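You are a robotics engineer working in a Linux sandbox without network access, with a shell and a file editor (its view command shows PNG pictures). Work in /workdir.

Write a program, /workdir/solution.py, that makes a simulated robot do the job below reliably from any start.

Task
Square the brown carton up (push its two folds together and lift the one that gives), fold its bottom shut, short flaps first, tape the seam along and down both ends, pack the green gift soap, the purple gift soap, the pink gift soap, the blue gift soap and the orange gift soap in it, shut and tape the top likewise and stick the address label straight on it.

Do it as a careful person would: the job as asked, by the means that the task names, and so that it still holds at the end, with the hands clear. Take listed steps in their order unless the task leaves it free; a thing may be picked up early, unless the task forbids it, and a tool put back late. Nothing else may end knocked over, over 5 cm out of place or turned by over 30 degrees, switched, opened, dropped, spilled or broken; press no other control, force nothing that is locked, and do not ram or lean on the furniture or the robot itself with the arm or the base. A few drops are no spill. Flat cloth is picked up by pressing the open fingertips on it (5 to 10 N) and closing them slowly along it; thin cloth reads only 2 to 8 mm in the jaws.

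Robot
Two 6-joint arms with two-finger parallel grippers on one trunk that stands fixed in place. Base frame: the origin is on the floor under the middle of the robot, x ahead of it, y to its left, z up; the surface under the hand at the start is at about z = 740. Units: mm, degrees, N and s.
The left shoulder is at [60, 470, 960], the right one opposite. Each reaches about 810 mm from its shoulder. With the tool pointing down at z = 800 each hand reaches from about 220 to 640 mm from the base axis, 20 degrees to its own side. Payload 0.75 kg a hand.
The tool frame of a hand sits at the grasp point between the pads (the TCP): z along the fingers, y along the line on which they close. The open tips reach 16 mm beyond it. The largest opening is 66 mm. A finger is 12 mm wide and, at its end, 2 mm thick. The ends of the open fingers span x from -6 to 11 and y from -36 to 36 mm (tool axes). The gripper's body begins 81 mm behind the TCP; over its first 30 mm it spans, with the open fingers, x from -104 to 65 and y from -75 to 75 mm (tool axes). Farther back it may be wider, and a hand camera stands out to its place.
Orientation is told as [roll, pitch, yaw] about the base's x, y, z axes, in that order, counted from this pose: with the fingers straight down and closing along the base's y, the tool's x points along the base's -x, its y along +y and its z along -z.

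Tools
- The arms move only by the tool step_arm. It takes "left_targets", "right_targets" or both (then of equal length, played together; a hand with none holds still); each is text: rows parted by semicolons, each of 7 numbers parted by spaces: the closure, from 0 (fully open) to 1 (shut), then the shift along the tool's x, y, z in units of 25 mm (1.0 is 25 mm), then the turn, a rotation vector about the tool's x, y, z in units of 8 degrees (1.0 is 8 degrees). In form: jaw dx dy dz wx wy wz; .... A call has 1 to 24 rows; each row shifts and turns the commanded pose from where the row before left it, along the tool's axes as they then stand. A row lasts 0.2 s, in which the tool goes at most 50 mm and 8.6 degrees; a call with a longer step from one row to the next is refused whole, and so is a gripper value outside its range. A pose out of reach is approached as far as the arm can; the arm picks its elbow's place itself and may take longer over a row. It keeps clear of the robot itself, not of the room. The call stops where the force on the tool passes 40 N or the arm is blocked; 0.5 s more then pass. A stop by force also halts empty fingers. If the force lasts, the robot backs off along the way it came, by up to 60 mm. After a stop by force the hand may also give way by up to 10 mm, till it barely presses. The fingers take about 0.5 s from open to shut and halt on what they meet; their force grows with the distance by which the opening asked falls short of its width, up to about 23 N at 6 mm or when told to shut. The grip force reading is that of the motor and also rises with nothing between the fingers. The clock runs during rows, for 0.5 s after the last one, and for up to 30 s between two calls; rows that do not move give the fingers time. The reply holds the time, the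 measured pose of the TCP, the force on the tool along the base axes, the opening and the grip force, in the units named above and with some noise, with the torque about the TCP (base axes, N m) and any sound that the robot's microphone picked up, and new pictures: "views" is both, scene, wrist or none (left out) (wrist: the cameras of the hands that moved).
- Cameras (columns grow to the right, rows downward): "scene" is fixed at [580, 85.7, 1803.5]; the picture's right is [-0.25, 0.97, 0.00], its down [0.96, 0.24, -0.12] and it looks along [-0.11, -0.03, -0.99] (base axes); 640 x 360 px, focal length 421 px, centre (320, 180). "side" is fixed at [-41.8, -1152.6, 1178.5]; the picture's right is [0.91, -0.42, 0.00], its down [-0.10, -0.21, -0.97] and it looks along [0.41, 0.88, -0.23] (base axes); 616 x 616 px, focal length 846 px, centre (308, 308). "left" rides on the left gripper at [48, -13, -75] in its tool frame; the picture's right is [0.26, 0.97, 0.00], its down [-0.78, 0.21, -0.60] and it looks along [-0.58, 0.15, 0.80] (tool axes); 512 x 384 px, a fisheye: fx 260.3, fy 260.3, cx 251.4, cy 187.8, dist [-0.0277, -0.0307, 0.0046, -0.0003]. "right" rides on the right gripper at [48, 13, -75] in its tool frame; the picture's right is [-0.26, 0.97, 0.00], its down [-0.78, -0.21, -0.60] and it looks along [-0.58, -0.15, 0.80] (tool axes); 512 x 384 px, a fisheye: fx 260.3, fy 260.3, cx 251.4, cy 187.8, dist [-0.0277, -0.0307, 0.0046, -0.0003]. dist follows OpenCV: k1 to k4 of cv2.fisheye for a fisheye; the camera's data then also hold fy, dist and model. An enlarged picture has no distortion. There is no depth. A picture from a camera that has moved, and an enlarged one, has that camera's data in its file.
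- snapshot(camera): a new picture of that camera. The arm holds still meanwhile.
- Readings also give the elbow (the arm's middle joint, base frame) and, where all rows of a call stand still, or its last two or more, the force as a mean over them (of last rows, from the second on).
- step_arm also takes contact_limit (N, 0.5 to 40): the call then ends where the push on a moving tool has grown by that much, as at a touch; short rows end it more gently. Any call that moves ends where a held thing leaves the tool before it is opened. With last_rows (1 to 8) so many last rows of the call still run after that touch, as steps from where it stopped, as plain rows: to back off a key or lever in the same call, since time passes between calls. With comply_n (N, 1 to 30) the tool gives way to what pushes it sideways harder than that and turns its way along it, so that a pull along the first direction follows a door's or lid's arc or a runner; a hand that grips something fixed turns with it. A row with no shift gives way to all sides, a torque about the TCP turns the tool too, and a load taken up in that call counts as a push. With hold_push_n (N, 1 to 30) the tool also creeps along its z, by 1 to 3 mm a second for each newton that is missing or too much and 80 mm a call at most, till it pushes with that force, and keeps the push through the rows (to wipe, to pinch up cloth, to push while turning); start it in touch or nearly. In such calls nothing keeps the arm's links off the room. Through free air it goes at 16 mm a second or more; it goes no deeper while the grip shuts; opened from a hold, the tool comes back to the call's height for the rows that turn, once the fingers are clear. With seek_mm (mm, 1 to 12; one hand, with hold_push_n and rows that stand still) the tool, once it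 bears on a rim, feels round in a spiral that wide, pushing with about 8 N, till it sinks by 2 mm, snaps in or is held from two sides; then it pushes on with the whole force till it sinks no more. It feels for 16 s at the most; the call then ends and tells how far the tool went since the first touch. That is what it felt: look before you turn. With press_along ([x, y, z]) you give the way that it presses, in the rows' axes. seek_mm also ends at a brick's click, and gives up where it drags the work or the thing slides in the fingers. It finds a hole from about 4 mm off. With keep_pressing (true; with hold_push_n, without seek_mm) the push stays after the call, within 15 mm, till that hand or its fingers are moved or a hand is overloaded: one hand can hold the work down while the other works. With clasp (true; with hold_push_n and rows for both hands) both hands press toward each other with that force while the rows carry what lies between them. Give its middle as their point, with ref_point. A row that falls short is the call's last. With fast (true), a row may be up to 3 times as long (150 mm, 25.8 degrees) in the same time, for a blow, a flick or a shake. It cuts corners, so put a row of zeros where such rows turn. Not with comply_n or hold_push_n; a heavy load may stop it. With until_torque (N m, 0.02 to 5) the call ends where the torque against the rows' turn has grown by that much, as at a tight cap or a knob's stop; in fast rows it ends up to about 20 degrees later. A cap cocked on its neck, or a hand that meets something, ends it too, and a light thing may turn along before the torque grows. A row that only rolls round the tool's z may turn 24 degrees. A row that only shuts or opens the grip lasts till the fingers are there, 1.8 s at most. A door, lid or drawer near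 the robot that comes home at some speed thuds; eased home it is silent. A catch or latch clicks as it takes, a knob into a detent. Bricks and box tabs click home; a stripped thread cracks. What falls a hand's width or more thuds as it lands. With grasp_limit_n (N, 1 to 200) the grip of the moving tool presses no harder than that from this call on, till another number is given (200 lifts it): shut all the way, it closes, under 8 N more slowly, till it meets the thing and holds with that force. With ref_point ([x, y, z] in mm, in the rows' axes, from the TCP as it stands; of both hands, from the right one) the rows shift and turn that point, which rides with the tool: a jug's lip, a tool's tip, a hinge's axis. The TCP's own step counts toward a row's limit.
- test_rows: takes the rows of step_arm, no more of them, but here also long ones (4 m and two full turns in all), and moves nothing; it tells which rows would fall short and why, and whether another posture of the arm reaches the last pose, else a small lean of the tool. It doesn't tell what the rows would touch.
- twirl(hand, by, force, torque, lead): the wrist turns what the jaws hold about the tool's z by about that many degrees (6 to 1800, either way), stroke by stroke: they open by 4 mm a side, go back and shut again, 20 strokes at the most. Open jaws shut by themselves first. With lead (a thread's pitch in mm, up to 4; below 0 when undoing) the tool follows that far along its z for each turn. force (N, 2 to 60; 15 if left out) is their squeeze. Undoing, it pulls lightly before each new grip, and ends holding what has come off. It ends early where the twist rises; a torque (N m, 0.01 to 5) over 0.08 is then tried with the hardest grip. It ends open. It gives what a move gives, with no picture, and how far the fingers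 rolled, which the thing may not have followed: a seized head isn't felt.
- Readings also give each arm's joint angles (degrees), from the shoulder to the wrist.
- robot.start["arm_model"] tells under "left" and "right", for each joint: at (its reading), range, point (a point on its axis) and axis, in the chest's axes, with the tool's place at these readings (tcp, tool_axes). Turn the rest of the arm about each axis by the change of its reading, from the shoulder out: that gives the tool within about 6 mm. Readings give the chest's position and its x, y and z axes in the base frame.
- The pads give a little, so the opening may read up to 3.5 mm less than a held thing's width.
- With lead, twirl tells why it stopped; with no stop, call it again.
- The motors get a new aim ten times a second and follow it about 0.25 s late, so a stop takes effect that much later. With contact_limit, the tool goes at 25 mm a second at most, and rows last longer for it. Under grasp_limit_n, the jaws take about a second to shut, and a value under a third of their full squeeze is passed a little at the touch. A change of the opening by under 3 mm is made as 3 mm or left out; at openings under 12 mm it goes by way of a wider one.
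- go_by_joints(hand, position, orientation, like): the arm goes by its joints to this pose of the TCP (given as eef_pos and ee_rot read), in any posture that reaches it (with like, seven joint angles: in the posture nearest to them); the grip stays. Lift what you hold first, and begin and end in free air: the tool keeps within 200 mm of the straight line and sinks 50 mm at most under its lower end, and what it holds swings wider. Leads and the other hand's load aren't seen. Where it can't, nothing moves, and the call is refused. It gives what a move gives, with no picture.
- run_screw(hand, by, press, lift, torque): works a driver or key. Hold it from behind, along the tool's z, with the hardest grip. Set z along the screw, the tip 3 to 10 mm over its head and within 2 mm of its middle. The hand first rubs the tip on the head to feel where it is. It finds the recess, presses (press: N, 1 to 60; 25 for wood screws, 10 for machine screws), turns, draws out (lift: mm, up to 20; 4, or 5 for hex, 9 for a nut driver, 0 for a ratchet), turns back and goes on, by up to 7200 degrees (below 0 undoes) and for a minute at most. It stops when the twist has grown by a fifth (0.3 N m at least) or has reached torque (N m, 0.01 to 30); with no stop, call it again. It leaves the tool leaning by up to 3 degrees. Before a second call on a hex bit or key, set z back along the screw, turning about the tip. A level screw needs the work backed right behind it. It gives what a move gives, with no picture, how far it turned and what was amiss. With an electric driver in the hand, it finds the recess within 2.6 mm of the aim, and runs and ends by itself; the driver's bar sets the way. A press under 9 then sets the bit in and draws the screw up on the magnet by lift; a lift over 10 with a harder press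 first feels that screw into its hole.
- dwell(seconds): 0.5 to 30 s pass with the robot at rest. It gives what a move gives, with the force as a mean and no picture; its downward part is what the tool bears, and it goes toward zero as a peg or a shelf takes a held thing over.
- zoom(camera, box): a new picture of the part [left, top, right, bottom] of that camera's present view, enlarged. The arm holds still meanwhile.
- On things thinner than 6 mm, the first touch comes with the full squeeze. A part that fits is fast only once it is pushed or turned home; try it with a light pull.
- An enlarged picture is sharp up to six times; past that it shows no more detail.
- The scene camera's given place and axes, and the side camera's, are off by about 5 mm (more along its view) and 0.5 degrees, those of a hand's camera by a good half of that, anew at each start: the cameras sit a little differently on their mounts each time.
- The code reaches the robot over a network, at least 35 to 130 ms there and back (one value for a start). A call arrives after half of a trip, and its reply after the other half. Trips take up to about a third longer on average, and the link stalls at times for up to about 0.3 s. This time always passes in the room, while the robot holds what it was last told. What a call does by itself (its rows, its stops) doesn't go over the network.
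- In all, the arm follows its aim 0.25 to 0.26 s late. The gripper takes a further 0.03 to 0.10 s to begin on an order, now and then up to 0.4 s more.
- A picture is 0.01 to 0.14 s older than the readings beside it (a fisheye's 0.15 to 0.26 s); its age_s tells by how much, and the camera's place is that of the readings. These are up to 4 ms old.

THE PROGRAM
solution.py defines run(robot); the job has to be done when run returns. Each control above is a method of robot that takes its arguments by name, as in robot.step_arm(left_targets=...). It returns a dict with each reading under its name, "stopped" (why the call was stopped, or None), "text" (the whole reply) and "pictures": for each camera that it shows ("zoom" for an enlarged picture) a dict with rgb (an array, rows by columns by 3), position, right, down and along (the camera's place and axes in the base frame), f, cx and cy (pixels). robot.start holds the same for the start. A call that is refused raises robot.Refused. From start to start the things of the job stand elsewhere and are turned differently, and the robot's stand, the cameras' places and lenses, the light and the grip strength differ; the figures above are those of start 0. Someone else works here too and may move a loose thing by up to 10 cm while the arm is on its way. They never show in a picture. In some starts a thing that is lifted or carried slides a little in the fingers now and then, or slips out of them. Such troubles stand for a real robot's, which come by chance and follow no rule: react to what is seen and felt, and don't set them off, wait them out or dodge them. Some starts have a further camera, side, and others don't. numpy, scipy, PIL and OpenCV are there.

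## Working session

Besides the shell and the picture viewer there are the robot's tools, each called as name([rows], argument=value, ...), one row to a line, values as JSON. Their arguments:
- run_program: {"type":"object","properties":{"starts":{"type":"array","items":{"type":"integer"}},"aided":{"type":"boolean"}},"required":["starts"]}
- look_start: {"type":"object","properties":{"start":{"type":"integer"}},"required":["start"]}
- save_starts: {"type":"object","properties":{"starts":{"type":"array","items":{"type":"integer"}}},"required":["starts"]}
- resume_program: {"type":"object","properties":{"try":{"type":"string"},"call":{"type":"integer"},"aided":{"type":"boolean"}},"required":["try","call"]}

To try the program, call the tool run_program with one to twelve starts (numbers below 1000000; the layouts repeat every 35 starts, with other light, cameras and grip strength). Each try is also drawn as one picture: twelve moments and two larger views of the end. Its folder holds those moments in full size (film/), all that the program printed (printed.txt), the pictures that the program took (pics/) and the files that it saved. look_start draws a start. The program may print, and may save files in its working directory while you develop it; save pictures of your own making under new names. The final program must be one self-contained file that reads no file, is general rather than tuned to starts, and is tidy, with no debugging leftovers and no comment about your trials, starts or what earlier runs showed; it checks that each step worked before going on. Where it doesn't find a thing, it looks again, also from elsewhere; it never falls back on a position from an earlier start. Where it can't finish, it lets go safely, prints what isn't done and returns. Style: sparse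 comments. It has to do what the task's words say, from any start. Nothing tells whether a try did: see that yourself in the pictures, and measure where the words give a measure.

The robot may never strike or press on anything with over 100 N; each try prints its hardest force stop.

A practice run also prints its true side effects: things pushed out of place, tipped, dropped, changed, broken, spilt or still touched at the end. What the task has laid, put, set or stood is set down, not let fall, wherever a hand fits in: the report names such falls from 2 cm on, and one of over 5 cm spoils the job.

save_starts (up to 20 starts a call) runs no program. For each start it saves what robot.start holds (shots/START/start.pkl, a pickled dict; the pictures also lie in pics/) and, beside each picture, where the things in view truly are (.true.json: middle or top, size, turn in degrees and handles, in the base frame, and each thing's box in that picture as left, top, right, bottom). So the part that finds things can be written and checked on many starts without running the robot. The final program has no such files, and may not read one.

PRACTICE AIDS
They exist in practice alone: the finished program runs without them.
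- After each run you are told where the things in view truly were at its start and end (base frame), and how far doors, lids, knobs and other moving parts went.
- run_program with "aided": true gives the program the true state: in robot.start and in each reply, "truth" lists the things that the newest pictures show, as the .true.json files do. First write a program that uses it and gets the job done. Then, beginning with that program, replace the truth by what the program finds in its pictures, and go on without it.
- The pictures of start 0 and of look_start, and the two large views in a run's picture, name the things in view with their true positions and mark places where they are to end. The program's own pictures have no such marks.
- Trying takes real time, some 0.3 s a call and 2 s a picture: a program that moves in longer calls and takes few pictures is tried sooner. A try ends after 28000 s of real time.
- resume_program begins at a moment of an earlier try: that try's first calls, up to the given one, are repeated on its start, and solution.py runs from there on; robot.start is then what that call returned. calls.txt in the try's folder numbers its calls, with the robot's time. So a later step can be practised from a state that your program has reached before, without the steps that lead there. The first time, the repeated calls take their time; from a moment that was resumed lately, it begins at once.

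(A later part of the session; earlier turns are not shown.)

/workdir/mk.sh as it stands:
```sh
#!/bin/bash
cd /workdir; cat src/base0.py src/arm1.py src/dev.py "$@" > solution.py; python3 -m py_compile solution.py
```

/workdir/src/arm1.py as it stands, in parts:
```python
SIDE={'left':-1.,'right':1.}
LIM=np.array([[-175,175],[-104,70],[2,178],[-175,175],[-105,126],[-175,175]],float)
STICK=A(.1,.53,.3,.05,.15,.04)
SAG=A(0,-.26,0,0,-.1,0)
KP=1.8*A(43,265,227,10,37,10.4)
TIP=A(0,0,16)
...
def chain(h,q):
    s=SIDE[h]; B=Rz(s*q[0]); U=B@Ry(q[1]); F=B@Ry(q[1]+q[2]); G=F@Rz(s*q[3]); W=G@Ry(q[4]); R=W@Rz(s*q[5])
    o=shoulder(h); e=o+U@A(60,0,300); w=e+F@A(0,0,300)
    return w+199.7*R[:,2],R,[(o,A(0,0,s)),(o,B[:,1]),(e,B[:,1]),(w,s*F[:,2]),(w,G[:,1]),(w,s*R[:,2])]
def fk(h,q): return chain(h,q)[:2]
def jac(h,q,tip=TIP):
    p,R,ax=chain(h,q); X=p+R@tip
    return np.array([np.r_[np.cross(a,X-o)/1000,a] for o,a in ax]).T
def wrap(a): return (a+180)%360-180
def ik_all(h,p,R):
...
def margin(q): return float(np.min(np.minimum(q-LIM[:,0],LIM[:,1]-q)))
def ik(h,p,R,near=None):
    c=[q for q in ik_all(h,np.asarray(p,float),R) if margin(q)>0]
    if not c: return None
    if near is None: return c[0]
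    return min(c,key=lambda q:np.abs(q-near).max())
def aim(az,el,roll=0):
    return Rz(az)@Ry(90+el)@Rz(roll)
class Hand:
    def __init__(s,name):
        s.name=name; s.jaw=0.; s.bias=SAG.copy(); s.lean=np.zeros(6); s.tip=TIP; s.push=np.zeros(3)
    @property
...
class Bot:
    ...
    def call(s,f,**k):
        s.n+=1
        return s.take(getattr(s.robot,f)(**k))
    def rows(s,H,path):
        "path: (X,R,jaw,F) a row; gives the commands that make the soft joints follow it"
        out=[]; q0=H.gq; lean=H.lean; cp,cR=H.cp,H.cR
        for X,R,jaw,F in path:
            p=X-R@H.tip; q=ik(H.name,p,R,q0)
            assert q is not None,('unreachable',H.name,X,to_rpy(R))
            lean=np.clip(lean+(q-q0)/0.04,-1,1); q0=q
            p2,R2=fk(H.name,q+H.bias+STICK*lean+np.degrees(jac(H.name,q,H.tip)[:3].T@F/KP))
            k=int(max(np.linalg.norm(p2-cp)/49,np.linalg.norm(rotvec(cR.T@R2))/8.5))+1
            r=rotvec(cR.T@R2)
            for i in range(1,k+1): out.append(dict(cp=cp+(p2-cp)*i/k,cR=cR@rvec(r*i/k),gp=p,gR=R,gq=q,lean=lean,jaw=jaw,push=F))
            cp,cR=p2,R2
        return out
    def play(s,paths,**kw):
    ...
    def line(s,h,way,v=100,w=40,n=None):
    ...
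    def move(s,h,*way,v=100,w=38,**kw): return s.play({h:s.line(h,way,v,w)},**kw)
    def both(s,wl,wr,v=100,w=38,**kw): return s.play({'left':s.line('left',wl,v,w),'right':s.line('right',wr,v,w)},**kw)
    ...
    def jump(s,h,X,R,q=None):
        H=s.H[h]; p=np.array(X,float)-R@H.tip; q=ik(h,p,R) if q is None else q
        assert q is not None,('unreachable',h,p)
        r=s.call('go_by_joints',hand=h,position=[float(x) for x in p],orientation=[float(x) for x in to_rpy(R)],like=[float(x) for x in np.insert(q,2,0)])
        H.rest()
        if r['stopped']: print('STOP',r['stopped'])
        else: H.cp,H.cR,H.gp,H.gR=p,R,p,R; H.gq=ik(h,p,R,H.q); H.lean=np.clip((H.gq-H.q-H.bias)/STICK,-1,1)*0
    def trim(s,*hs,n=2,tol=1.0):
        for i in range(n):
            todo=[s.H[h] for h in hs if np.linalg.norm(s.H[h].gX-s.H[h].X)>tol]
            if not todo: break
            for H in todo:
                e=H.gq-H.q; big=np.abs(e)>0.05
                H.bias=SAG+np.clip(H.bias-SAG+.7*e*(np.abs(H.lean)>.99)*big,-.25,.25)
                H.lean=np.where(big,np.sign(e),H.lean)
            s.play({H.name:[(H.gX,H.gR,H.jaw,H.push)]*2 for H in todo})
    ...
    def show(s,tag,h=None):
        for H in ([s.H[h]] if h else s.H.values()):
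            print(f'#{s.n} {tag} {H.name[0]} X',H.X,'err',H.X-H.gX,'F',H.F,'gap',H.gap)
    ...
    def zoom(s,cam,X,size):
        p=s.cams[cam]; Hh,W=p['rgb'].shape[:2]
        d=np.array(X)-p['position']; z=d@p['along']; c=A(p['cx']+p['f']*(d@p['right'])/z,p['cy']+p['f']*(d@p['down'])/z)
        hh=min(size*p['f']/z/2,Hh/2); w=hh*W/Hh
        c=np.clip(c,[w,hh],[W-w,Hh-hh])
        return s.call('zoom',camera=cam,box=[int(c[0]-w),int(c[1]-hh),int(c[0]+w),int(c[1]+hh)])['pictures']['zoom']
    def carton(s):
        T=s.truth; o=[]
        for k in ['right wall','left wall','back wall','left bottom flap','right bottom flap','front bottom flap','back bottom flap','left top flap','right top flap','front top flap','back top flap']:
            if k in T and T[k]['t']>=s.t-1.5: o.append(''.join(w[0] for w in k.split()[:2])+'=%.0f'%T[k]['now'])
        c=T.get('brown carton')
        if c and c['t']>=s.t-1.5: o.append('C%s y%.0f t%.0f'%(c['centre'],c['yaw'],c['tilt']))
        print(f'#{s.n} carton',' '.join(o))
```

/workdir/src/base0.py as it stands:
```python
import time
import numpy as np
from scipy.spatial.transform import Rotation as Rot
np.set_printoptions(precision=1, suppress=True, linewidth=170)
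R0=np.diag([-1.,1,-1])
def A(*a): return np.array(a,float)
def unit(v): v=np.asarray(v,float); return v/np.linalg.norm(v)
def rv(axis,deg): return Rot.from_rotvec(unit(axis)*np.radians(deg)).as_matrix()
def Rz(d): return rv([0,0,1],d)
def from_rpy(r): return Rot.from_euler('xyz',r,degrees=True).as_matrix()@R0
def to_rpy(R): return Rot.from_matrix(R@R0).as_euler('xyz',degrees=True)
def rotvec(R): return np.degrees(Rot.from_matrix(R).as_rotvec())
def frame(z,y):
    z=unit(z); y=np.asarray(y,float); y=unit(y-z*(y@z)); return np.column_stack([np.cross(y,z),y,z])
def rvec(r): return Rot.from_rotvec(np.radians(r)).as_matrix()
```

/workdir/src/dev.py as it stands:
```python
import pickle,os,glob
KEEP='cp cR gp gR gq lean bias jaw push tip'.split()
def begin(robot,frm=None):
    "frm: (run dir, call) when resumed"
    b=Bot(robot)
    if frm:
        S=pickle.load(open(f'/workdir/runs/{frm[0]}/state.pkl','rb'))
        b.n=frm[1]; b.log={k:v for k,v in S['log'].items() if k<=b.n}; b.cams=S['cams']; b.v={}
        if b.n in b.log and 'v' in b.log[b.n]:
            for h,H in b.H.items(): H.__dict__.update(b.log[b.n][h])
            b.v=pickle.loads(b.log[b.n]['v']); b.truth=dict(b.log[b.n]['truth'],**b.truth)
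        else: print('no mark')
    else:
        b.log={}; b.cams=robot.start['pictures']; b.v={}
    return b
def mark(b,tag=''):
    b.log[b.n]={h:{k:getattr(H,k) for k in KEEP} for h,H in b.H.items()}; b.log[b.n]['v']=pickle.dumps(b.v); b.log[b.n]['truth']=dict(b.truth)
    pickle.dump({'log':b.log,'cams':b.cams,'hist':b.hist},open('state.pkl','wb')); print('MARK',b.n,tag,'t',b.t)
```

View /workdir/v/a.png

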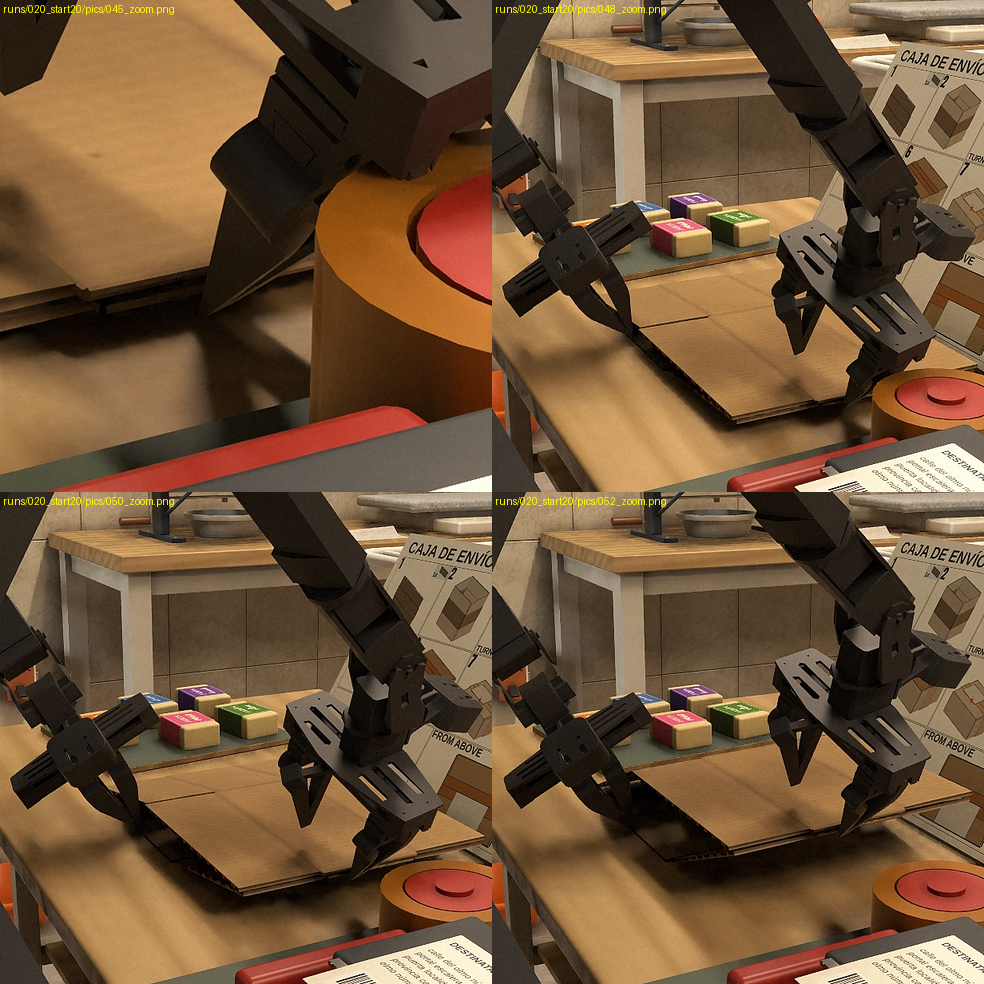

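```bash
cd /workdir; cat > hist.py <<'E'
import sys,pickle
exec(open('src/base0.py').read()); exec(open('src/arm1.py').read())
np.set_printoptions(precision=2)
for d in sys.argv[2:]:
  for e in pickle.load(open(f'runs/{d}/state.pkl','rb'))['hist']:
    if e['h'][0] in sys.argv[1]:
        tau=jac(e['h'],e['q'],A(0,0,0)).T@np.r_[e['F'],e['T']]
        print(e['n'],e['h'][0],'qc-q',e['qc']-e['q'],'lean',e['lean'].round(0).astype(int),'tau',-tau)
E
python3 hist.py r 018_start20 019_start20 020_start20;  python3 hist.py l 018_start20 | head -20; grep -n "" runs/018_start20/calls.txt | head -8 | cut -c1-250
```

```text
4 r qc-q [-0.04 -1.77 -0.3   0.29 -0.02 -0.28] lean [0 0 0 0 0 0] tau [ 1.26 -0.65  3.18 -0.14  2.54  0.  ]
5 r qc-q [-0.16 -0.11  0.08  0.52 -0.55 -0.57] lean [ 0  1  1  1 -1 -1] tau [-0.29  2.58  1.66 -0.27 -0.01  0.04]
6 r qc-q [-0.19 -1.56 -0.61  0.11 -0.18 -0.16] lean [-1 -1 -1  1 -1 -1] tau [-0.55 -2.55 -1.66  0.38 -0.25  0.11]
7 r qc-q [-0.23 -1.92 -0.61 -0.13  0.01  0.25] lean [-1 -1 -1 -1  1  1] tau [-0.03 -3.08 -0.81  0.13  0.62 -0.06]
8 r qc-q [-0.67  0.15 -0.28 -0.2  -0.69 -0.41] lean [-1  1 -1  1 -1 -1] tau [-2.6   3.29 -0.36 -0.19 -1.75 -0.01]
9 r qc-q [-1.63  0.32  0.35 -0.58 -0.31 -0.23] lean [-1  1  1 -1 -1 -1] tau [-2.6   5.89  4.08 -0.83  0.03 -0.01]
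10 r qc-q [-2.24  0.61  0.58 -0.32  0.11  0.29] lean [-1  1  1 -1  1  1] tau [-2.49  5.99  4.2  -0.65  0.43  0.04]
35 r qc-q [-0.22  0.21 -0.74  0.33 -0.12 -0.6 ] lean [ 1  1 -1 -1 -1  1] tau [-0.54  2.41 -2.75  0.26 -2.27 -0.15]
36 r qc-q [-0.03 -2.13 -0.59  0.36  0.03 -0.15] lean [ 1 -1 -1 -1  1  1] tau [-0.24 -3.78 -1.74  0.25  0.21 -0.04]
38 r qc-q [ 0.14 -1.88 -0.81  0.39  0.08 -0.14] lean [ 1 -1 -1 -1  1  1] tau [ 0.47 -3.59 -1.42  0.36  0.49 -0.04]
40 r qc-q [ 0.04 -2.14 -0.7   0.47  0.1  -0.23] lean [ 1 -1 -1 -1  1  1] tau [ 0.16 -3.86 -1.55  0.33  0.44 -0.02]
36 r qc-q [ 1.4   0.18 -0.87  0.27 -0.11 -0.57] lean [ 1  1 -1 -1  0  1] tau [ 0.69  4.9  -1.62  0.82 -1.74 -0.24]
38 r qc-q [ 1.38 -1.95 -0.79 -0.04  0.43  0.48] lean [ 1 -1 -1 -1  1  1] tau [ 2.41 -3.07  0.58  0.38  1.84 -0.06]
40 r qc-q [ 1.52 -2.09 -1.09  0.23  0.43  0.29] lean [ 1 -1 -1 -1  1  1] tau [ 1.94 -4.15 -1.93  0.7   0.57 -0.1 ]
42 r qc-q [ 1.83 -2.   -1.08  0.54  0.5   0.14] lean [ 1 -1 -1 -1  1  1] tau [ 2.98 -4.34 -2.34  1.08  0.53 -0.06]
3 l qc-q [-0.17 -0.66 -0.57 -0.27 -0.36  0.22] lean [0 0 0 0 0 0] tau [ 0.91 -0.89 -3.57 -0.43 -1.88  0.03]
11 l qc-q [-0.18 -0.03 -1.3   0.07 -0.05 -0.39] lean [-1  1 -1 -1 -1  1] tau [ 1.34  0.36 -2.92 -0.4  -2.1  -0.07]
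12 l qc-q [-0.25 -1.41 -1.18  0.44  0.24 -0.66] lean [-1 -1 -1  1  1 -1] tau [ 0.47 -2.6  -1.98 -0.5  -0.17 -0.11]
13 l qc-q [-0.28 -1.73 -0.79 -0.29 -0.06 -0.05] lean [-1 -1 -1  1  1 -1] tau [ 0.28 -3.35 -2.74 -0.43 -0.34  0.08]
14 l qc-q [-0.27 -0.36 -0.8  -0.21 -0.38 -0.07] lean [-1  1 -1 -1 -1  1] tau [ 0.76  0.59 -2.76 -0.5  -1.99 -0.11]
15 l qc-q [-0.13 -0.4  -0.77 -0.37 -0.23  0.25] lean [-1  1 -1 -1 -1  1] tau [ 0.69  0.35 -2.82 -0.46 -1.92 -0.07]
16 l qc-q [-0.15 -0.21 -0.79 -0.22 -0.25  0.01] lean [-1  1 -1 -1 -1  1] tau [ 1.03  0.96 -1.7  -0.24 -1.58 -0.07]
17 l qc-q [-0.14 -0.26 -0.67 -0.47 -0.36  0.3 ] lean [-1  1 -1 -1 -1  1] tau [ 1.36  0.97 -2.79 -0.35 -2.19 -0.06]
18 l qc-q [-0.17  0.03 -0.59 -0.18 -0.46  0.1 ] lean [-1  1 -1 -1 -1  1] tau [ 1.02  2.92 -2.01 -0.29 -2.28 -0.12]
20 l qc-q [-0.11 -2.18  0.26 -0.13 -0.07  0.17] lean [-1 -1  1  1  1 -1] tau [-0.7  -2.06  1.98  0.3   1.94  0.08]
21 l qc-q [ 0.16 -2.18  0.25 -0.23  0.12  0.11] lean [ 1 -1  1 -1  1  1] tau [-0.9  -1.07  3.47  0.33  2.55 -0.1 ]
22 l qc-q [ 0.33 -2.08  0.07 -0.35 -0.02  0.33] lean [ 1 -1  1 -1 -1  1] tau [-0.88 -1.75  2.05  0.19  1.55 -0.04]
23 l qc-q [ 0.32 -1.99 -0.12 -0.29  0.47  0.15] lean [ 1 -1  1 -1  1  1] tau [-1.03 -1.25  3.43  0.3   2.56 -0.11]
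24 l qc-q [ 0.24 -0.5  -0.42 -0.69 -0.25  0.9 ] lean [ 1  1 -1 -1 -1  1] tau [ 0.74  0.57 -2.45 -0.43 -1.75 -0.08]
25 l qc-q [-0.01 -0.53  0.14 -0.05  0.01  0.  ] lean [-1  1  1 -1 -1  1] tau [ 0.09  1.34  0.58  0.26 -0.03  0.08]
26 l qc-q [-0.07 -0.5   0.06 -0.44  0.11  0.43] lean [-1  1  1  1  1 -1] tau [-0.25  0.62 -0.1   0.05  0.06  0.06]
28 l qc-q [-0.21 -0.35 -0.84  0.27 -0.14 -0.25] lean [-1  1 -1  1 -1 -1] tau [ 0.87  0.03 -3.5  -0.39 -2.21  0.08]
29 l qc-q [-0.3  -0.45 -0.74  0.08 -0.19 -0.17] lean [-1  1 -1  1 -1 -1] tau [ 1.35  0.09 -3.29 -0.26 -2.1   0.11]
30 l qc-q [-0.18 -1.6  -0.07 -0.33 -0.    0.35] lean [-1 -1  1 -1 -1  1] tau [-1.03 -1.44  1.06  0.11  0.87  0.05]
1:1 1.7 s go_by_joints
2:2 3.6 s go_by_joints
3:3 4.8 s step_arm
4:4 6.0 s step_arm
5:5 7.8 s step_arm
6:6 8.8 s step_arm
7:7 9.8 s step_arm
8:8 11.4 s step_arm
```

```bash
cd /workdir; cat > src/e3.py <<'E'
def run(robot):
    b=begin(robot); np.set_printoptions(precision=2)
    def raw(h,q,n=3):
        H=b.H[h]; p,R=fk(h,q); rows=['0 %.5f %.5f %.5f %.5f %.5f %.5f'%(*H.cR.T@(p-H.cp)/25,*rotvec(H.cR.T@R)/8)]+['0 0 0 0 0 0 0']*n
        b.call('step_arm',**{h+'_targets':';'.join(rows)},views='none'); H.cp,H.cR=p,R
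    h='right'; H=b.R; D=[]
    for k,(X,R) in enumerate([([330,-350,900],aim(20,80)),([480,-100,870],aim(40,70)),([600,-100,900],aim(30,50))]):
        b.jump(h,X,R); q0=H.gq.copy()
        if k==0: print(b.r['text'][:900]); print(robot.test_rows(right_targets='0 0 0 0 0 0 0; 0 40 0 0 0 0 0')['text'])
        print('jump',q0-H.q,H.F)
        raw(h,q0); print('zero',q0-H.q,H.F)
        for s in (.5,1,2,3,2,1,0,-1,-2,-3,-2,-1,0):
            raw(h,q0+s*A(.5,1,-1,1,1,1)); print('%4.1f'%s,q0+s*A(.5,1,-1,1,1,1)-H.q,H.F)
E
./mk.sh src/e3.py
```

```text
(no output)
```

run_program(starts=[20])

```text
start 20: the program ran to its end; ended at 64 s after 46 calls; force stops 0; side effects: none; picture: runs/021_start20/film.png
truly, at the start (base frame, mm): brown carton middle [478.0, 74.0, 742.0], turned -85.0 degrees; green gift soap middle [615.0, 306.0, 764.0], turned 100.0 degrees; brown carton inside top [438.0, 70.0, 818.0], turned -85.0 degrees; purple gift soap middle [602.0, 415.0, 764.0], turned 93.0 degrees; pink gift soap middle [531.0, 296.0, 764.0], turned 95.0 degrees; blue gift soap middle [517.0, 405.0, 764.0], turned 102.0 degrees; orange gift soap middle [440.0, 340.0, 764.0], turned 99.0 degrees; address label middle [372.0, -438.0, 824.0], turned -89.0 degrees; brown carton back bottom flap middle [408.0, -83.0, 751.0], turned to 0.0 degrees (shut 90.0, open 0.0); brown carton right bottom flap middle [415.0, -118.0, 744.0], turned to -0.0 degrees (shut 90.0, open 0.0); brown carton front bottom flap middle [394.0, 66.0, 742.0], turned to 0.0 degrees (shut 90.0, open 0.0); brown carton back wall middle [491.0, -76.0, 751.0], turned to 178.0 degrees (shut 90.0, open 0.0); brown carton left bottom flap middle [395.0, 101.0, 748.0], turned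 to 0.0 degrees (shut 90.0, open 0.0); brown carton right wall middle [495.0, -111.0, 744.0], turned to 2.0 degrees (shut 90.0, open 0.0); soap board middle [524.0, 351.0, 744.0], turned 97.0 degrees; brown carton left wall middle [474.0, 109.0, 748.0], turned to 2.0 degrees (shut 90.0, open 0.0)
truly, at the end (base frame, mm): brown carton middle [478.0, 74.0, 742.0], turned -85.0 degrees; green gift soap middle [615.0, 306.0, 764.0], turned 100.0 degrees; brown carton inside top [438.0, 70.0, 818.0], turned -85.0 degrees; purple gift soap middle [602.0, 415.0, 764.0], turned 93.0 degrees; pink gift soap middle [531.0, 296.0, 764.0], turned 95.0 degrees; blue gift soap middle [517.0, 405.0, 764.0], turned 102.0 degrees; orange gift soap middle [440.0, 340.0, 764.0], turned 99.0 degrees; address label middle [372.0, -438.0, 824.0], turned -89.0 degrees; brown carton back top flap middle [575.0, -68.0, 751.0], turned to 0.0 degrees (shut 90.0, open 0.0); brown carton back wall middle [491.0, -76.0, 751.0], turned to 178.0 degrees (shut 90.0, open 0.0); brown carton right wall middle [495.0, -111.0, 744.0], turned to 2.0 degrees (shut 90.0, open 0.0); carton leaflet middle [733.0, -10.0, 873.0], turned -90.0 degrees; brown carton right bottom flap middle [415.0, -118.0, 744.0], turned to -0.0 degrees (shut 90.0, open 0.0); brown carton back bottom flap middle [408.0, -83.0, 751.0], turned to 0.0 degrees (shut 90.0, open 0.0); brown carton front top flap middle [561.0, 81.0, 742.0], turned to 0.0 degrees (shut 90.0, open 0.0); red tape gun middle [457.0, -309.0, 778.0], turned 1.0 degrees
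truly, parts that move: brown carton back bottom flap turns from 90 (shut) to 0 (open) degrees: 0 at the start, 0 to 0 on the way, 0 at the end; brown carton right bottom flap turns from 90 (shut) to 0 (open) degrees: -0 at the start, -0 to -0 on the way, -0 at the end; brown carton front bottom flap turns from 90 (shut) to 0 (open) degrees: 0 at the start, 0 to 0 on the way, 0 at the end; brown carton back wall turns from 90 (shut) to 0 (open) degrees: 178 at the start, 178 to 178 on the way, 178 at the end; brown carton left bottom flap turns from 90 (shut) to 0 (open) degrees: 0 at the start, 0 to 0 on the way, 0 at the end; brown carton right wall turns from 90 (shut) to 0 (open) degrees: 2 at the start, 2 to 2 on the way, 2 at the end; brown carton left wall turns from 90 (shut) to 0 (open) degrees: 2 at the start, 2 to 2 on the way, 2 at the end; brown carton back top flap turns from 90 (shut) to 0 (open) degrees: 0 at the start, 0 to 0 on the way, 0 at the end
.22  0.06] [-6.66 -3.61 -1.51]
 2.0 [-0.24 -0.97  0.1  -0.15 -0.5  -0.29] [ 8.59  4.45 -0.89]
 1.0 [-0.25 -0.99 -0.01  0.14 -0.44 -0.3 ] [ 8.56  4.57 -0.91]
 0.0 [-0.05 -0.75 -0.11 -0.27 -0.33  0.22] [ 8.73  4.33 -0.82]
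-1.0 [-0.43 -0.98 -0.02  0.15 -0.26 -0.42] [ 8.05  4.28 -0.88]
-2.0 [-0.36 -0.75 -0.31  0.14 -0.2  -0.28] [ 8.3   4.37 -0.75]
-3.0 [-0.19 -0.7  -0.29 -0.3  -0.12  0.03] [ 8.09  3.97 -0.66]
-2.0 [-0.01 -0.22 -0.71  0.22 -0.11 -0.09] [-5.67 -3.18 -1.81]
-1.0 [ 0.04  0.01 -0.99  0.38  0.42 -0.13] [-6.22 -3.36 -1.78]
 0.0 [-0.22  0.03 -0.76  0.45 -0.1  -0.32] [-6.21 -3.22 -1.57]
jump [-0.05 -0.18 -1.01  0.11 -0.11 -0.14] [-9.  -7.5  1. ]
zero [-0.05 -0.21 -0.96  0.11 -0.03 -0.13] [-8.   -6.84  1.9 ]
 0.5 [ 0.11 -0.25 -0.96  0.27  0.32 -0.15] [-9.24 -8.43  0.45]
 1.0 [ 0.21 -0.34 -0.85 -0.03  0.04  0.16] [-9.57 -9.21  0.52]
 2.0 [ 0.21 -0.29 -1.04 -0.08  0.36  0.38] [-9.61 -9.08  0.4 ]
 3.0 [ 0.03 -0.49 -0.59  0.42  0.02 -0.08] [-9.07 -8.59  0.99]
 2.0 [-0.06 -1.42 -0.07 -0.25 -0.16  0.39] [5.19 5.3  0.  ]
 1.0 [-0.15 -2.29  0.19 -0.12 -0.45 -0.16] [11.69 11.12 -3.72]
 0.0 [-0.14 -2.32  0.23 -0.09 -0.61  0.  ] [11.73 10.64 -3.75]
-1.0 [-0.14 -2.07 -0.06 -0.23 -0.28 -0.34] [10.43  9.71 -4.02]
-2.0 [-0.19 -1.99 -0.13 -0.21 -0.25 -0.14] [12.35 10.88 -3.1 ]
-3.0 [-0.04 -2.05  0.   -0.39 -0.4   0.17] [12.43 10.75 -3.12]
-2.0 [ 0.21 -1.02 -0.97 -0.04  0.36  0.19] [-1.75 -2.29 -3.55]
-1.0 [ 0.2  -0.24 -0.93 -0.05  0.39  0.59] [-9.14 -8.17  0.24]
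 0.0 [ 0.09 -0.42 -0.62  0.33 -0.07  0.14] [-9.51 -8.35  0.27]
jump [ 0.15 -0.27 -1.05  0.14 -0.41 -0.01] [-9.8 -8.5  1.6]
zero [ 0.1  -0.38 -0.86  0.17 -0.29 -0.14] [-10.92  -8.07   1.64]
 0.5 [ 0.18 -0.3  -1.03 -0.26  0.3   0.38] [-12.12  -8.89   0.53]
 1.0 [ 0.05 -0.37 -0.98  0.14  0.24 -0.14] [-11.84  -9.33   0.3 ]
 2.0 [ 0.1  -0.51 -0.67  0.31 -0.01 -0.03] [-12.2   -9.13   0.9 ]
 3.0 [ 0.04 -0.54 -0.59 -0.   -0.18  0.13] [-10.63  -7.8    1.38]
 2.0 [-0.33 -1.54  0.04  0.21 -0.44 -0.68] [ 8.88  6.75 -0.73]
 1.0 [-0.14 -2.52  0.24 -0.18 -0.62  0.04] [14.17 10.5  -4.21]
 0.0 [-0.2  -2.43  0.17 -0.2  -0.54 -0.04] [15.47 11.73 -3.72]
-1.0 [-0.11 -2.3  -0.28 -0.3  -0.15 -0.12] [15.67 10.97 -3.32]
-2.0 [-0.14 -2.41 -0.04  0.04 -0.27 -0.  ] [15.43 11.03 -3.32]
-3.0 [-0.16 -2.29 -0.39 -0.07  0.16 -0.15] [15.39 10.87 -3.25]
-2.0 [ 0.2  -1.33 -0.79 -0.03  0.04  0.38] [-4.78 -3.61 -3.34]
-1.0 [ 0.07 -0.32 -0.89  0.29 -0.05 -0.36] [-10.23  -7.54   0.12]
 0.0 [ 0.25 -0.34 -1.06 -0.41  0.34  0.22] [-12.    -8.52   0.34]
```

```bash
cd /workdir; head -32 runs/021_start20/printed.txt
```

```text
time_s: 2.5
left_eef_pos: [400.6, 415.1, 1032.4]
left_ee_rot: [0.0, 0.9, 0.0]
left_force: [2.9, -0.7, 2.8]
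left_wrist_torque: [0.11, 0.16, 0.0]
left_finger_gap: 65.9
left_finger_force: 0.1
left_joint angles: [9.1, -1.9, 0.0, 97.5, 0.1, 85.2, 9.1]
left_elbow: [109.0, 462.0, 1261.9]
right_eef_pos: [325.7, -350.7, 910.6]
right_ee_rot: [0.0, -8.7, 19.7]
right_force: [9.1, 4.6, -1.7]
right_wrist_torque: [-0.09, 0.26, 0.01]
right_finger_gap: 65.9
right_finger_force: 0.0
right_joint angles: [24.7, -10.1, 0.0, 131.8, -0.9, 49.7, 5.4]
right_elbow: [66.0, -467.1, 1265.9]
chest position: [0.2, 0.2, 960.1]
chest axes: [[1.0, 0.0, 0.0], [0.0, 1.0, 0.0], [0.0, 0.0, 1.0]]
right hand would fall short: row 2 (row 2: the arm would meet the robot's body; short by 828.0 mm and 0.0 degrees; no clear posture reaches the last pose from here)
jump [-0.16 -1.06  0.09 -0.05 -0.33 -0.44] [ 9.1  4.6 -1.7]
zero [-0.14 -0.97 -0.03 -0.07 -0.3  -0.3 ] [ 8.57  4.7  -0.8 ]
 0.5 [ 0.05 -0.44 -0.6  -0.01  0.08 -0.08] [-0.68 -0.76 -2.48]
 1.0 [-0.1  -0.08 -0.73  0.36  0.06 -0.38] [-6.54 -3.47 -1.6 ]
 2.0 [ 0.04 -0.08 -0.66 -0.09  0.05  0.07] [-5.8  -3.77 -1.38]
 3.0 [ 0.23 -0.23 -0.4   0.03 -0.22  0.06] [-6.66 -3.61 -1.51]
 2.0 [-0.24 -0.97  0.1  -0.15 -0.5  -0.29] [ 8.59  4.45 -0.89]
 1.0 [-0.25 -0.99 -0.01  0.14 -0.44 -0.3 ] [ 8.56  4.57 -0.91]
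 0.0 [-0.05 -0.75 -0.11 -0.27 -0.33  0.22] [ 8.73  4.33 -0.82]
-1.0 [-0.43 -0.98 -0.02  0.15 -0.26 -0.42] [ 8.05  4.28 -0.88]
-2.0 [-0.36 -0.75 -0.31  0.14 -0.2  -0.28] [ 8.3   4.37 -0.75]
-3.0 [-0.19 -0.7  -0.29 -0.3  -0.12  0.03] [ 8.09  3.97 -0.66]
```

```bash
cd /workdir; cat > src/e3.py <<'E'
def run(robot):
    b=begin(robot); rng=np.random.default_rng(int(b.L.p[1]))
    for h in SIDE: b.jump(h,[350,-SIDE[h]*300,930],aim(SIDE[h]*30,70))
    for k in range(16):
        tg={}
        for h in SIDE:
            while True:
                p=A(rng.uniform(270,540),-SIDE[h]*rng.uniform(100,450),rng.uniform(890,1050))
                R=aim(SIDE[h]*rng.uniform(0,70),rng.uniform(25,90),rng.uniform(-40,40))
                q=ik(h,p-R@TIP,R,b.H[h].q)
                if q is not None and margin(q)>10 and q[4]>20 and abs(q[3])<80 and q[2]>25 and (p-216*R[:,2])[2]>960: break
            tg[h]=(p,R,1)
        b.both([tg['left']],[tg['right']],v=200)
        for i in range(3):
            pa={}
            for h,H in b.H.items():
                p,R=fk(h,H.gq+rng.choice([-1,1],6)*rng.uniform(1,2.5,6))
                pa[h]=b.line(h,[(p+R@TIP,R,1)],n=3)
            b.play(pa)
    mark(b)
E
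./mk.sh src/e3.py
```

```text
(no output)
```

run_program(starts=[20,3,8])

```text
start 20: the program ran to its end; ended at 96 s after 66 calls; force stops 0; side effects: none; picture: runs/022_start20/film.png
truly, at the start (base frame, mm): brown carton middle [478.0, 74.0, 742.0], turned -85.0 degrees; green gift soap middle [615.0, 306.0, 764.0], turned 100.0 degrees; brown carton inside top [438.0, 70.0, 818.0], turned -85.0 degrees; purple gift soap middle [602.0, 415.0, 764.0], turned 93.0 degrees; pink gift soap middle [531.0, 296.0, 764.0], turned 95.0 degrees; blue gift soap middle [517.0, 405.0, 764.0], turned 102.0 degrees; orange gift soap middle [440.0, 340.0, 764.0], turned 99.0 degrees; address label middle [372.0, -438.0, 824.0], turned -89.0 degrees; brown carton back bottom flap middle [408.0, -83.0, 751.0], turned to 0.0 degrees (shut 90.0, open 0.0); brown carton right bottom flap middle [415.0, -118.0, 744.0], turned to -0.0 degrees (shut 90.0, open 0.0); brown carton front bottom flap middle [394.0, 66.0, 742.0], turned to 0.0 degrees (shut 90.0, open 0.0); brown carton back wall middle [491.0, -76.0, 751.0], turned to 178.0 degrees (shut 90.0, open 0.0); brown carton left bottom flap middle [395.0, 101.0, 748.0], turned to 0.0 degrees (shut 90.0, open 0.0); brown carton right wall middle [495.0, -111.0, 744.0], turned to 2.0 degrees (shut 90.0, open 0.0); soap board middle [524.0, 351.0, 744.0], turned 97.0 degrees; brown carton left wall middle [474.0, 109.0, 748.0], turned to 2.0 degrees (shut 90.0, open 0.0)
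truly, at the end (base frame, mm): brown carton middle [478.0, 74.0, 742.0], turned -85.0 degrees; green gift soap middle [615.0, 306.0, 764.0], turned 100.0 degrees; brown carton inside top [438.0, 70.0, 818.0], turned -85.0 degrees; purple gift soap middle [602.0, 415.0, 764.0], turned 93.0 degrees; pink gift soap middle [531.0, 296.0, 764.0], turned 95.0 degrees; blue gift soap middle [517.0, 405.0, 764.0], turned 102.0 degrees; orange gift soap middle [440.0, 340.0, 764.0], turned 99.0 degrees; address label middle [372.0, -438.0, 824.0], turned -89.0 degrees; brown carton right bottom flap middle [415.0, -118.0, 744.0], turned to -0.0 degrees (shut 90.0, open 0.0); brown carton back bottom flap middle [408.0, -83.0, 751.0], turned to 0.0 degrees (shut 90.0, open 0.0); soap board middle [524.0, 351.0, 744.0], turned 97.0 degrees; red tape gun middle [457.0, -309.0, 778.0], turned 1.0 degrees; brown carton right wall middle [495.0, -111.0, 744.0], turned to 2.0 degrees (shut 90.0, open 0.0); brown carton back wall middle [491.0, -76.0, 751.0], turned to 178.0 degrees (shut 90.0, open 0.0); tape board middle [450.0, -370.0, 744.0], turned -89.0 degrees; brown carton front bottom flap middle [394.0, 66.0, 742.0], turned to 0.0 degrees (shut 90.0, open 0.0)
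truly, parts that move: brown carton back bottom flap turns from 90 (shut) to 0 (open) degrees: 0 at the start, 0 to 0 on the way, 0 at the end; brown carton right bottom flap turns from 90 (shut) to 0 (open) degrees: -0 at the start, -0 to -0 on the way, -0 at the end; brown carton front bottom flap turns from 90 (shut) to 0 (open) degrees: 0 at the start, 0 to 0 on the way, 0 at the end; brown carton back wall turns from 90 (shut) to 0 (open) degrees: 178 at the start, 178 to 178 on the way, 178 at the end; brown carton left bottom flap turns from 90 (shut) to 0 (open) degrees: 0 at the start, 0 to 0 on the way, 0 at the end; brown carton right wall turns from 90 (shut) to 0 (open) degrees: 2 at the start, 2 to 2 on the way, 2 at the end; brown carton left wall turns from 90 (shut) to 0 (open) degrees: 2 at the start, 2 to 2 on the way, 2 at the end; brown carton left top flap turns from 90 (shut) to 0 (open) degrees: 0 at the start, 0 to 0 on the way, 0 at the end
MARK 66  t 95.8

start 3: the program ran to its end; ended at 100 s after 66 calls; force stops 0; side effects: none; picture: runs/022_start3/film.png
truly, at the start (base frame, mm): brown carton middle [445.0, 65.0, 742.0], turned -90.0 degrees; green gift soap middle [340.0, 258.0, 764.0], turned -5.0 degrees; brown carton inside top [405.0, 65.0, 818.0], turned -90.0 degrees; purple gift soap middle [449.0, 242.0, 764.0], turned -13.0 degrees; pink gift soap middle [353.0, 342.0, 764.0], turned -11.0 degrees; blue gift soap middle [461.0, 326.0, 764.0], turned -3.0 degrees; orange gift soap middle [420.0, 418.0, 764.0], turned -6.0 degrees; address label middle [362.0, -396.0, 824.0], turned -90.0 degrees; brown carton back bottom flap middle [361.0, -85.0, 751.0], turned to 0.0 degrees (shut 90.0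, open 0.0); brown carton front bottom flap middle [361.0, 65.0, 742.0], turned to 0.0 degrees (shut 90.0, open 0.0); brown carton back wall middle [445.0, -85.0, 751.0], turned to 178.0 degrees (shut 90.0, open 0.0); brown carton right bottom flap middle [365.0, -120.0, 744.0], turned to -0.0 degrees (shut 90.0, open 0.0); brown carton left bottom flap middle [365.0, 100.0, 748.0], turned to 0.0 degrees (shut 90.0, open 0.0); brown carton left wall middle [445.0, 100.0, 748.0], turned to 2.0 degrees (shut 90.0, open 0.0); soap board middle [407.0, 334.0, 744.0], turned -9.0 degrees; brown carton back top flap middle [529.0, -85.0, 751.0], turned to 0.0 degrees (shut 90.0, open 0.0)
truly, at the end (base frame, mm): brown carton middle [445.0, 65.0, 742.0], turned -90.0 degrees; green gift soap middle [340.0, 258.0, 764.0], turned -5.0 degrees; brown carton inside top [405.0, 65.0, 818.0], turned -90.0 degrees; purple gift soap middle [449.0, 242.0, 764.0], turned -13.0 degrees; pink gift soap middle [353.0, 342.0, 764.0], turned -11.0 degrees; blue gift soap middle [461.0, 326.0, 764.0], turned -3.0 degrees; orange gift soap middle [420.0, 418.0, 764.0], turned -6.0 degrees; address label middle [362.0, -396.0, 824.0], turned -90.0 degrees; red tape gun middle [451.0, -270.0, 778.0], turned 0.0 degrees; brown carton back wall middle [445.0, -85.0, 751.0], turned to 178.0 degrees (shut 90.0, open 0.0); brown carton back top flap middle [529.0, -85.0, 751.0], turned to 0.0 degrees (shut 90.0, open 0.0); brown carton right bottom flap middle [365.0, -120.0, 744.0], turned to -0.0 degrees (shut 90.0, open 0.0); brown carton back bottom flap middle [361.0, -85.0, 751.0], turned to 0.0 degrees (shut 90.0, open 0.0); tape board middle [443.0, -330.0, 744.0], turned -90.0 degrees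; soap board middle [407.0, 334.0, 744.0], turned -9.0 degrees; label feeder middle [388.0, -396.0, 786.0], turned -90.0 degrees
truly, parts that move: brown carton back bottom flap turns from 90 (shut) to 0 (open) degrees: 0 at the start, 0 to 0 on the way, 0 at the end; brown carton front bottom flap turns from 90 (shut) to 0 (open) degrees: 0 at the start, 0 to 0 on the way, 0 at the end; brown carton back wall turns from 90 (shut) to 0 (open) degrees: 178 at the start, 178 to 178 on the way, 178 at the end; brown carton right bottom flap turns from 90 (shut) to 0 (open) degrees: -0 at the start, -0 to -0 on the way, -0 at the end; brown carton left bottom flap turns from 90 (shut) to 0 (open) degrees: 0 at the start, 0 to 0 on the way, 0 at the end; brown carton left wall turns from 90 (shut) to 0 (open) degrees: 2 at the start, 2 to 2 on the way, 2 at the end; brown carton back top flap turns from 90 (shut) to 0 (open) degrees: 0 at the start, 0 to 0 on the way, 0 at the end; brown carton left top flap turns from 90 (shut) to 0 (open) degrees: 0 at the start, 0 to 0 on the way, 0 at the end
MARK 66  t 100.3

start 8: the program ran to its end; ended at 97 s after 66 calls; force stops 0; side effects: none; picture: runs/022_start8/film.png
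truly, at the start (base frame, mm): brown carton middle [486.0, 84.0, 742.0], turned -88.0 degrees; green gift soap middle [355.0, 440.0, 764.0], turned -98.0 degrees; brown carton inside top [446.0, 82.0, 818.0], turned -88.0 degrees; purple gift soap middle [334.0, 332.0, 764.0], turned -105.0 degrees; pink gift soap middle [438.0, 424.0, 764.0], turned -103.0 degrees; blue gift soap middle [418.0, 316.0, 764.0], turned -96.0 degrees; orange gift soap middle [511.0, 354.0, 764.0], turned -99.0 degrees; address label middle [390.0, -383.0, 824.0], turned -90.0 degrees; brown carton back bottom flap middle [408.0, -69.0, 751.0], turned to 0.0 degrees (shut 90.0, open 0.0); soap board middle [428.0, 370.0, 744.0], turned -101.0 degrees; brown carton front bottom flap middle [402.0, 81.0, 742.0], turned to 0.0 degrees (shut 90.0, open 0.0); brown carton back wall middle [492.0, -66.0, 751.0], turned to 178.0 degrees (shut 90.0, open 0.0); brown carton left bottom flap middle [404.0, 116.0, 748.0], turned to 0.0 degrees (shut 90.0, open 0.0); brown carton left wall middle [484.0, 119.0, 748.0], turned to 2.0 degrees (shut 90.0, open 0.0); brown carton back top flap middle [576.0, -62.0, 751.0], turned to 0.0 degrees (shut 90.0, open 0.0); brown carton front top flap middle [569.0, 88.0, 742.0], turned to 0.0 degrees (shut 90.0, open 0.0)
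truly, at the end (base frame, mm): brown carton middle [486.0, 84.0, 742.0], turned -88.0 degrees; green gift soap middle [355.0, 440.0, 764.0], turned -98.0 degrees; brown carton inside top [446.0, 82.0, 818.0], turned -88.0 degrees; purple gift soap middle [334.0, 332.0, 764.0], turned -105.0 degrees; pink gift soap middle [438.0, 424.0, 764.0], turned -103.0 degrees; blue gift soap middle [418.0, 316.0, 764.0], turned -96.0 degrees; orange gift soap middle [511.0, 354.0, 764.0], turned -99.0 degrees; address label middle [390.0, -383.0, 824.0], turned -90.0 degrees; red tape gun middle [479.0, -257.0, 778.0], turned 0.0 degrees; label feeder middle [416.0, -383.0, 786.0], turned -90.0 degrees; brown carton left bottom flap middle [404.0, 116.0, 748.0], turned to 0.0 degrees (shut 90.0, open 0.0); brown carton front bottom flap middle [402.0, 81.0, 742.0], turned to 0.0 degrees (shut 90.0, open 0.0); brown carton left wall middle [484.0, 119.0, 748.0], turned to 2.0 degrees (shut 90.0, open 0.0); tape board middle [471.0, -317.0, 744.0], turned -90.0 degrees; brown carton back bottom flap middle [408.0, -69.0, 751.0], turned to 0.0 degrees (shut 90.0, open 0.0); brown carton back wall middle [492.0, -66.0, 751.0], turned to 178.0 degrees (shut 90.0, open 0.0)
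truly, parts that move: brown carton back bottom flap turns from 90 (shut) to 0 (open) degrees: 0 at the start, 0 to 0 on the way, 0 at the end; brown carton front bottom flap turns from 90 (shut) to 0 (open) degrees: 0 at the start, 0 to 0 on the way, 0 at the end; brown carton back wall turns from 90 (shut) to 0 (open) degrees: 178 at the start, 178 to 178 on the way, 178 at the end; brown carton left bottom flap turns from 90 (shut) to 0 (open) degrees: 0 at the start, 0 to 0 on the way, 0 at the end; brown carton left wall turns from 90 (shut) to 0 (open) degrees: 2 at the start, 2 to 2 on the way, 2 at the end; brown carton back top flap turns from 90 (shut) to 0 (open) degrees: 0 at the start, 0 to 0 on the way, 0 at the end; brown carton front top flap turns from 90 (shut) to 0 (open) degrees: 0 at the start, 0 to 0 on the way, 0 at the end; brown carton left top flap turns from 90 (shut) to 0 (open) degrees: 0 at the start, 0 to 0 on the way, 0 at the end
MARK 66  t 96.9
```

```bash
cd /workdir; cat > idfit.py <<'E'
import sys,pickle,glob
exec(open('src/base0.py').read()); exec(open('src/arm1.py').read())
np.set_printoptions(precision=3)
def grav(h,q):
    p,R,ax=chain(h,q); o,e,w=ax[1][0],ax[2][0],ax[3][0]
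    M=[(1,.8,o+.8*(e-o)),(2,1.1,e+.5*(w-e)),(5,1.1,w+90*R[:,2])]
    return np.array([sum(m*9.81*np.cross(c-ax[j][0],[0,0,-1])@ax[j][1]/1000 for k,m,c in M if k>=j) for j in range(6)])
for d in sys.argv[1:]:
  Hs=pickle.load(open(f'{d}/state.pkl','rb'))['hist']
  for h in SIDE:
    D=[e for e in Hs if e['h']==h]; G=np.array([grav(h,e['q']) for e in D]); E=np.array([e['qc']-e['q'] for e in D]); S=np.array([e['lean'] for e in D])
    print(d,h,'g range',G[:,1].min().round(1),G[:,1].max().round(1))
    for j in range(6):
        ok=np.abs(S[:,j])>.99
        X=np.c_[np.ones(len(D)),G[:,j],S[:,j],S[:,j]*np.abs(G[:,j])][ok]; y=E[ok,j]
        c=np.linalg.solve(X.T@X+np.eye(4)*.05,X.T@y); print('  ',j,c,'res %.2f'%(X@c-y).std())
E
python3 idfit.py $(ls -d runs/022*)
```

```text
runs/022_start20 left g range 1.3 9.9
   0 [0.055 0.    0.164 0.   ] res 0.15
   1 [ 0.014 -0.107  0.372  0.043] res 0.16
   2 [-0.084 -0.08   0.807 -0.067] res 0.24
   3 [ 0.004 -0.693  0.158 -0.097] res 0.22
   4 [ 0.007 -0.32   0.331 -0.134] res 0.20
   5 [ 0.074  0.     0.099 -0.   ] res 0.32
runs/022_start20 right g range 3.4 10.5
   0 [0.067 0.    0.125 0.   ] res 0.18
   1 [-0.02  -0.115  0.198  0.071] res 0.18
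   2 [-0.496  0.044  0.326  0.005] res 0.26
   3 [-0.21  -1.393  0.133  0.107] res 0.33
   4 [-0.134 -0.609  0.213  0.112] res 0.28
   5 [0.152 0.    0.131 0.   ] res 0.48
runs/022_start3 left g range 0.4 10.8
   0 [-0.013  0.     0.114  0.   ] res 0.16
   1 [-0.122 -0.102  0.249  0.056] res 0.15
   2 [ 0.293 -0.158  0.704 -0.054] res 0.24
   3 [ 0.019 -0.212  0.231 -0.239] res 0.22
   4 [ 0.05  -0.299  0.2    0.106] res 0.23
   5 [-0.028 -0.     0.227  0.   ] res 0.27
runs/022_start3 right g range 1.0 11.4
   0 [0.023 0.    0.092 0.   ] res 0.17
   1 [-0.224 -0.086  0.407  0.041] res 0.16
   2 [-0.39   0.003 -0.264  0.138] res 0.25
   3 [-0.047 -0.462  0.119  0.202] res 0.18
   4 [-0.091 -0.185  0.248 -0.02 ] res 0.23
   5 [ 0.069 -0.     0.134 -0.   ] res 0.27
runs/022_start8 left g range 0.0 10.2
   0 [-0.072  0.     0.136  0.   ] res 0.16
   1 [ 0.108 -0.123  0.238  0.057] res 0.11
   2 [-0.12  -0.068  0.551 -0.027] res 0.18
   3 [ 0.044 -0.71   0.192  0.012] res 0.40
   4 [-0.079 -0.331  0.267 -0.088] res 0.18
   5 [-0.065  0.     0.104  0.   ] res 0.41
runs/022_start8 right g range 2.1 12.7
   0 [-0.029  0.     0.152  0.   ] res 0.12
   1 [-0.068 -0.115  0.281  0.06 ] res 0.14
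   2 [-0.074 -0.082  0.235  0.033] res 0.27
   3 [ 0.002 -0.596  0.21   0.133] res 0.22
   4 [ 0.094 -0.445  0.323 -0.27 ] res 0.23
   5 [ 0.002 -0.     0.163 -0.   ] res 0.25
```

```bash
cd /workdir; python3 - <<'E'
s=open('src/arm1.py').read()
s=s.replace("""STICK=A(.1,.53,.3,.05,.15,.04)
SAG=A(0,-.26,0,0,-.1,0)
""","""STICK=A(.13,.29,.2,.18,.24,.13)
STICK_LOAD=A(0,.055,.045,0,0,0)
SAG=A(0,.11,.1,.6,.35,0)
""")
s=s.replace("def wrap(a)","""def weight(h,q,load=0):
    p,R,ax=chain(h,q); o,e,w=ax[1][0],ax[2][0],ax[3][0]
    M=[(1,.8,o+.8*(e-o)),(2,1.1,(e+w)/2),(5,1.1,w+90*R[:,2]),(5,load,p+60*R[:,2])]
    return np.array([sum(m*9.81e-3*((c-o)[0]*a[1]-(c-o)[1]*a[0]) for k,m,c in M if k>=j) for j,(o,a) in enumerate(ax)])
def wrap(a)""")
s=s.replace("s.bias=SAG.copy();","s.bias=np.zeros(6); s.load=0.;")
s=s.replace("p2,R2=fk(H.name,q+H.bias+STICK*lean+","g=weight(H.name,q,H.load)\n            p2,R2=fk(H.name,q+H.bias-SAG*g+(STICK+STICK_LOAD*np.abs(g))*lean+")
s=s.replace("H.bias=SAG+np.clip(H.bias-SAG+.7*e*(np.abs(H.lean)>.99)*big,-.25,.25)","H.bias=np.clip(H.bias+.7*e*(np.abs(H.lean)>.99)*big,-.35,.35)")
s=s.replace("; H.lean=np.clip((H.gq-H.q-H.bias)/STICK,-1,1)*0","")
open('src/arm1.py','w').write(s)
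E
sed -i "s/KEEP='cp cR/KEEP='load cp cR/" src/dev.py
cat > src/e2.py <<'E'
def run(robot):
    b=begin(robot,('020_start20',43))
    C=A(470,65,740)
    def look(tag):
        b.zoom('side',C+[0,-50,90],480); b.carton(); b.show(tag)
    b.R.bias=np.zeros(6); b.L.bias=np.zeros(6)
    b.move('right',(b.R.X,None,None,[0,0,0])); look('same')
    b.move('left',(b.L.X+[-10,0,10],None,None,[0,0,0]),(b.L.X+[-30,0,30],),v=30); look('left off')
    X=b.R.X
    b.move('right',(X+[0,-10,-25],),v=15); look('right down')
    b.move('right',(X+[0,-22,-45],),v=15); look('right down')
E
./mk.sh src/e2.py
```

```text
(no output)
```

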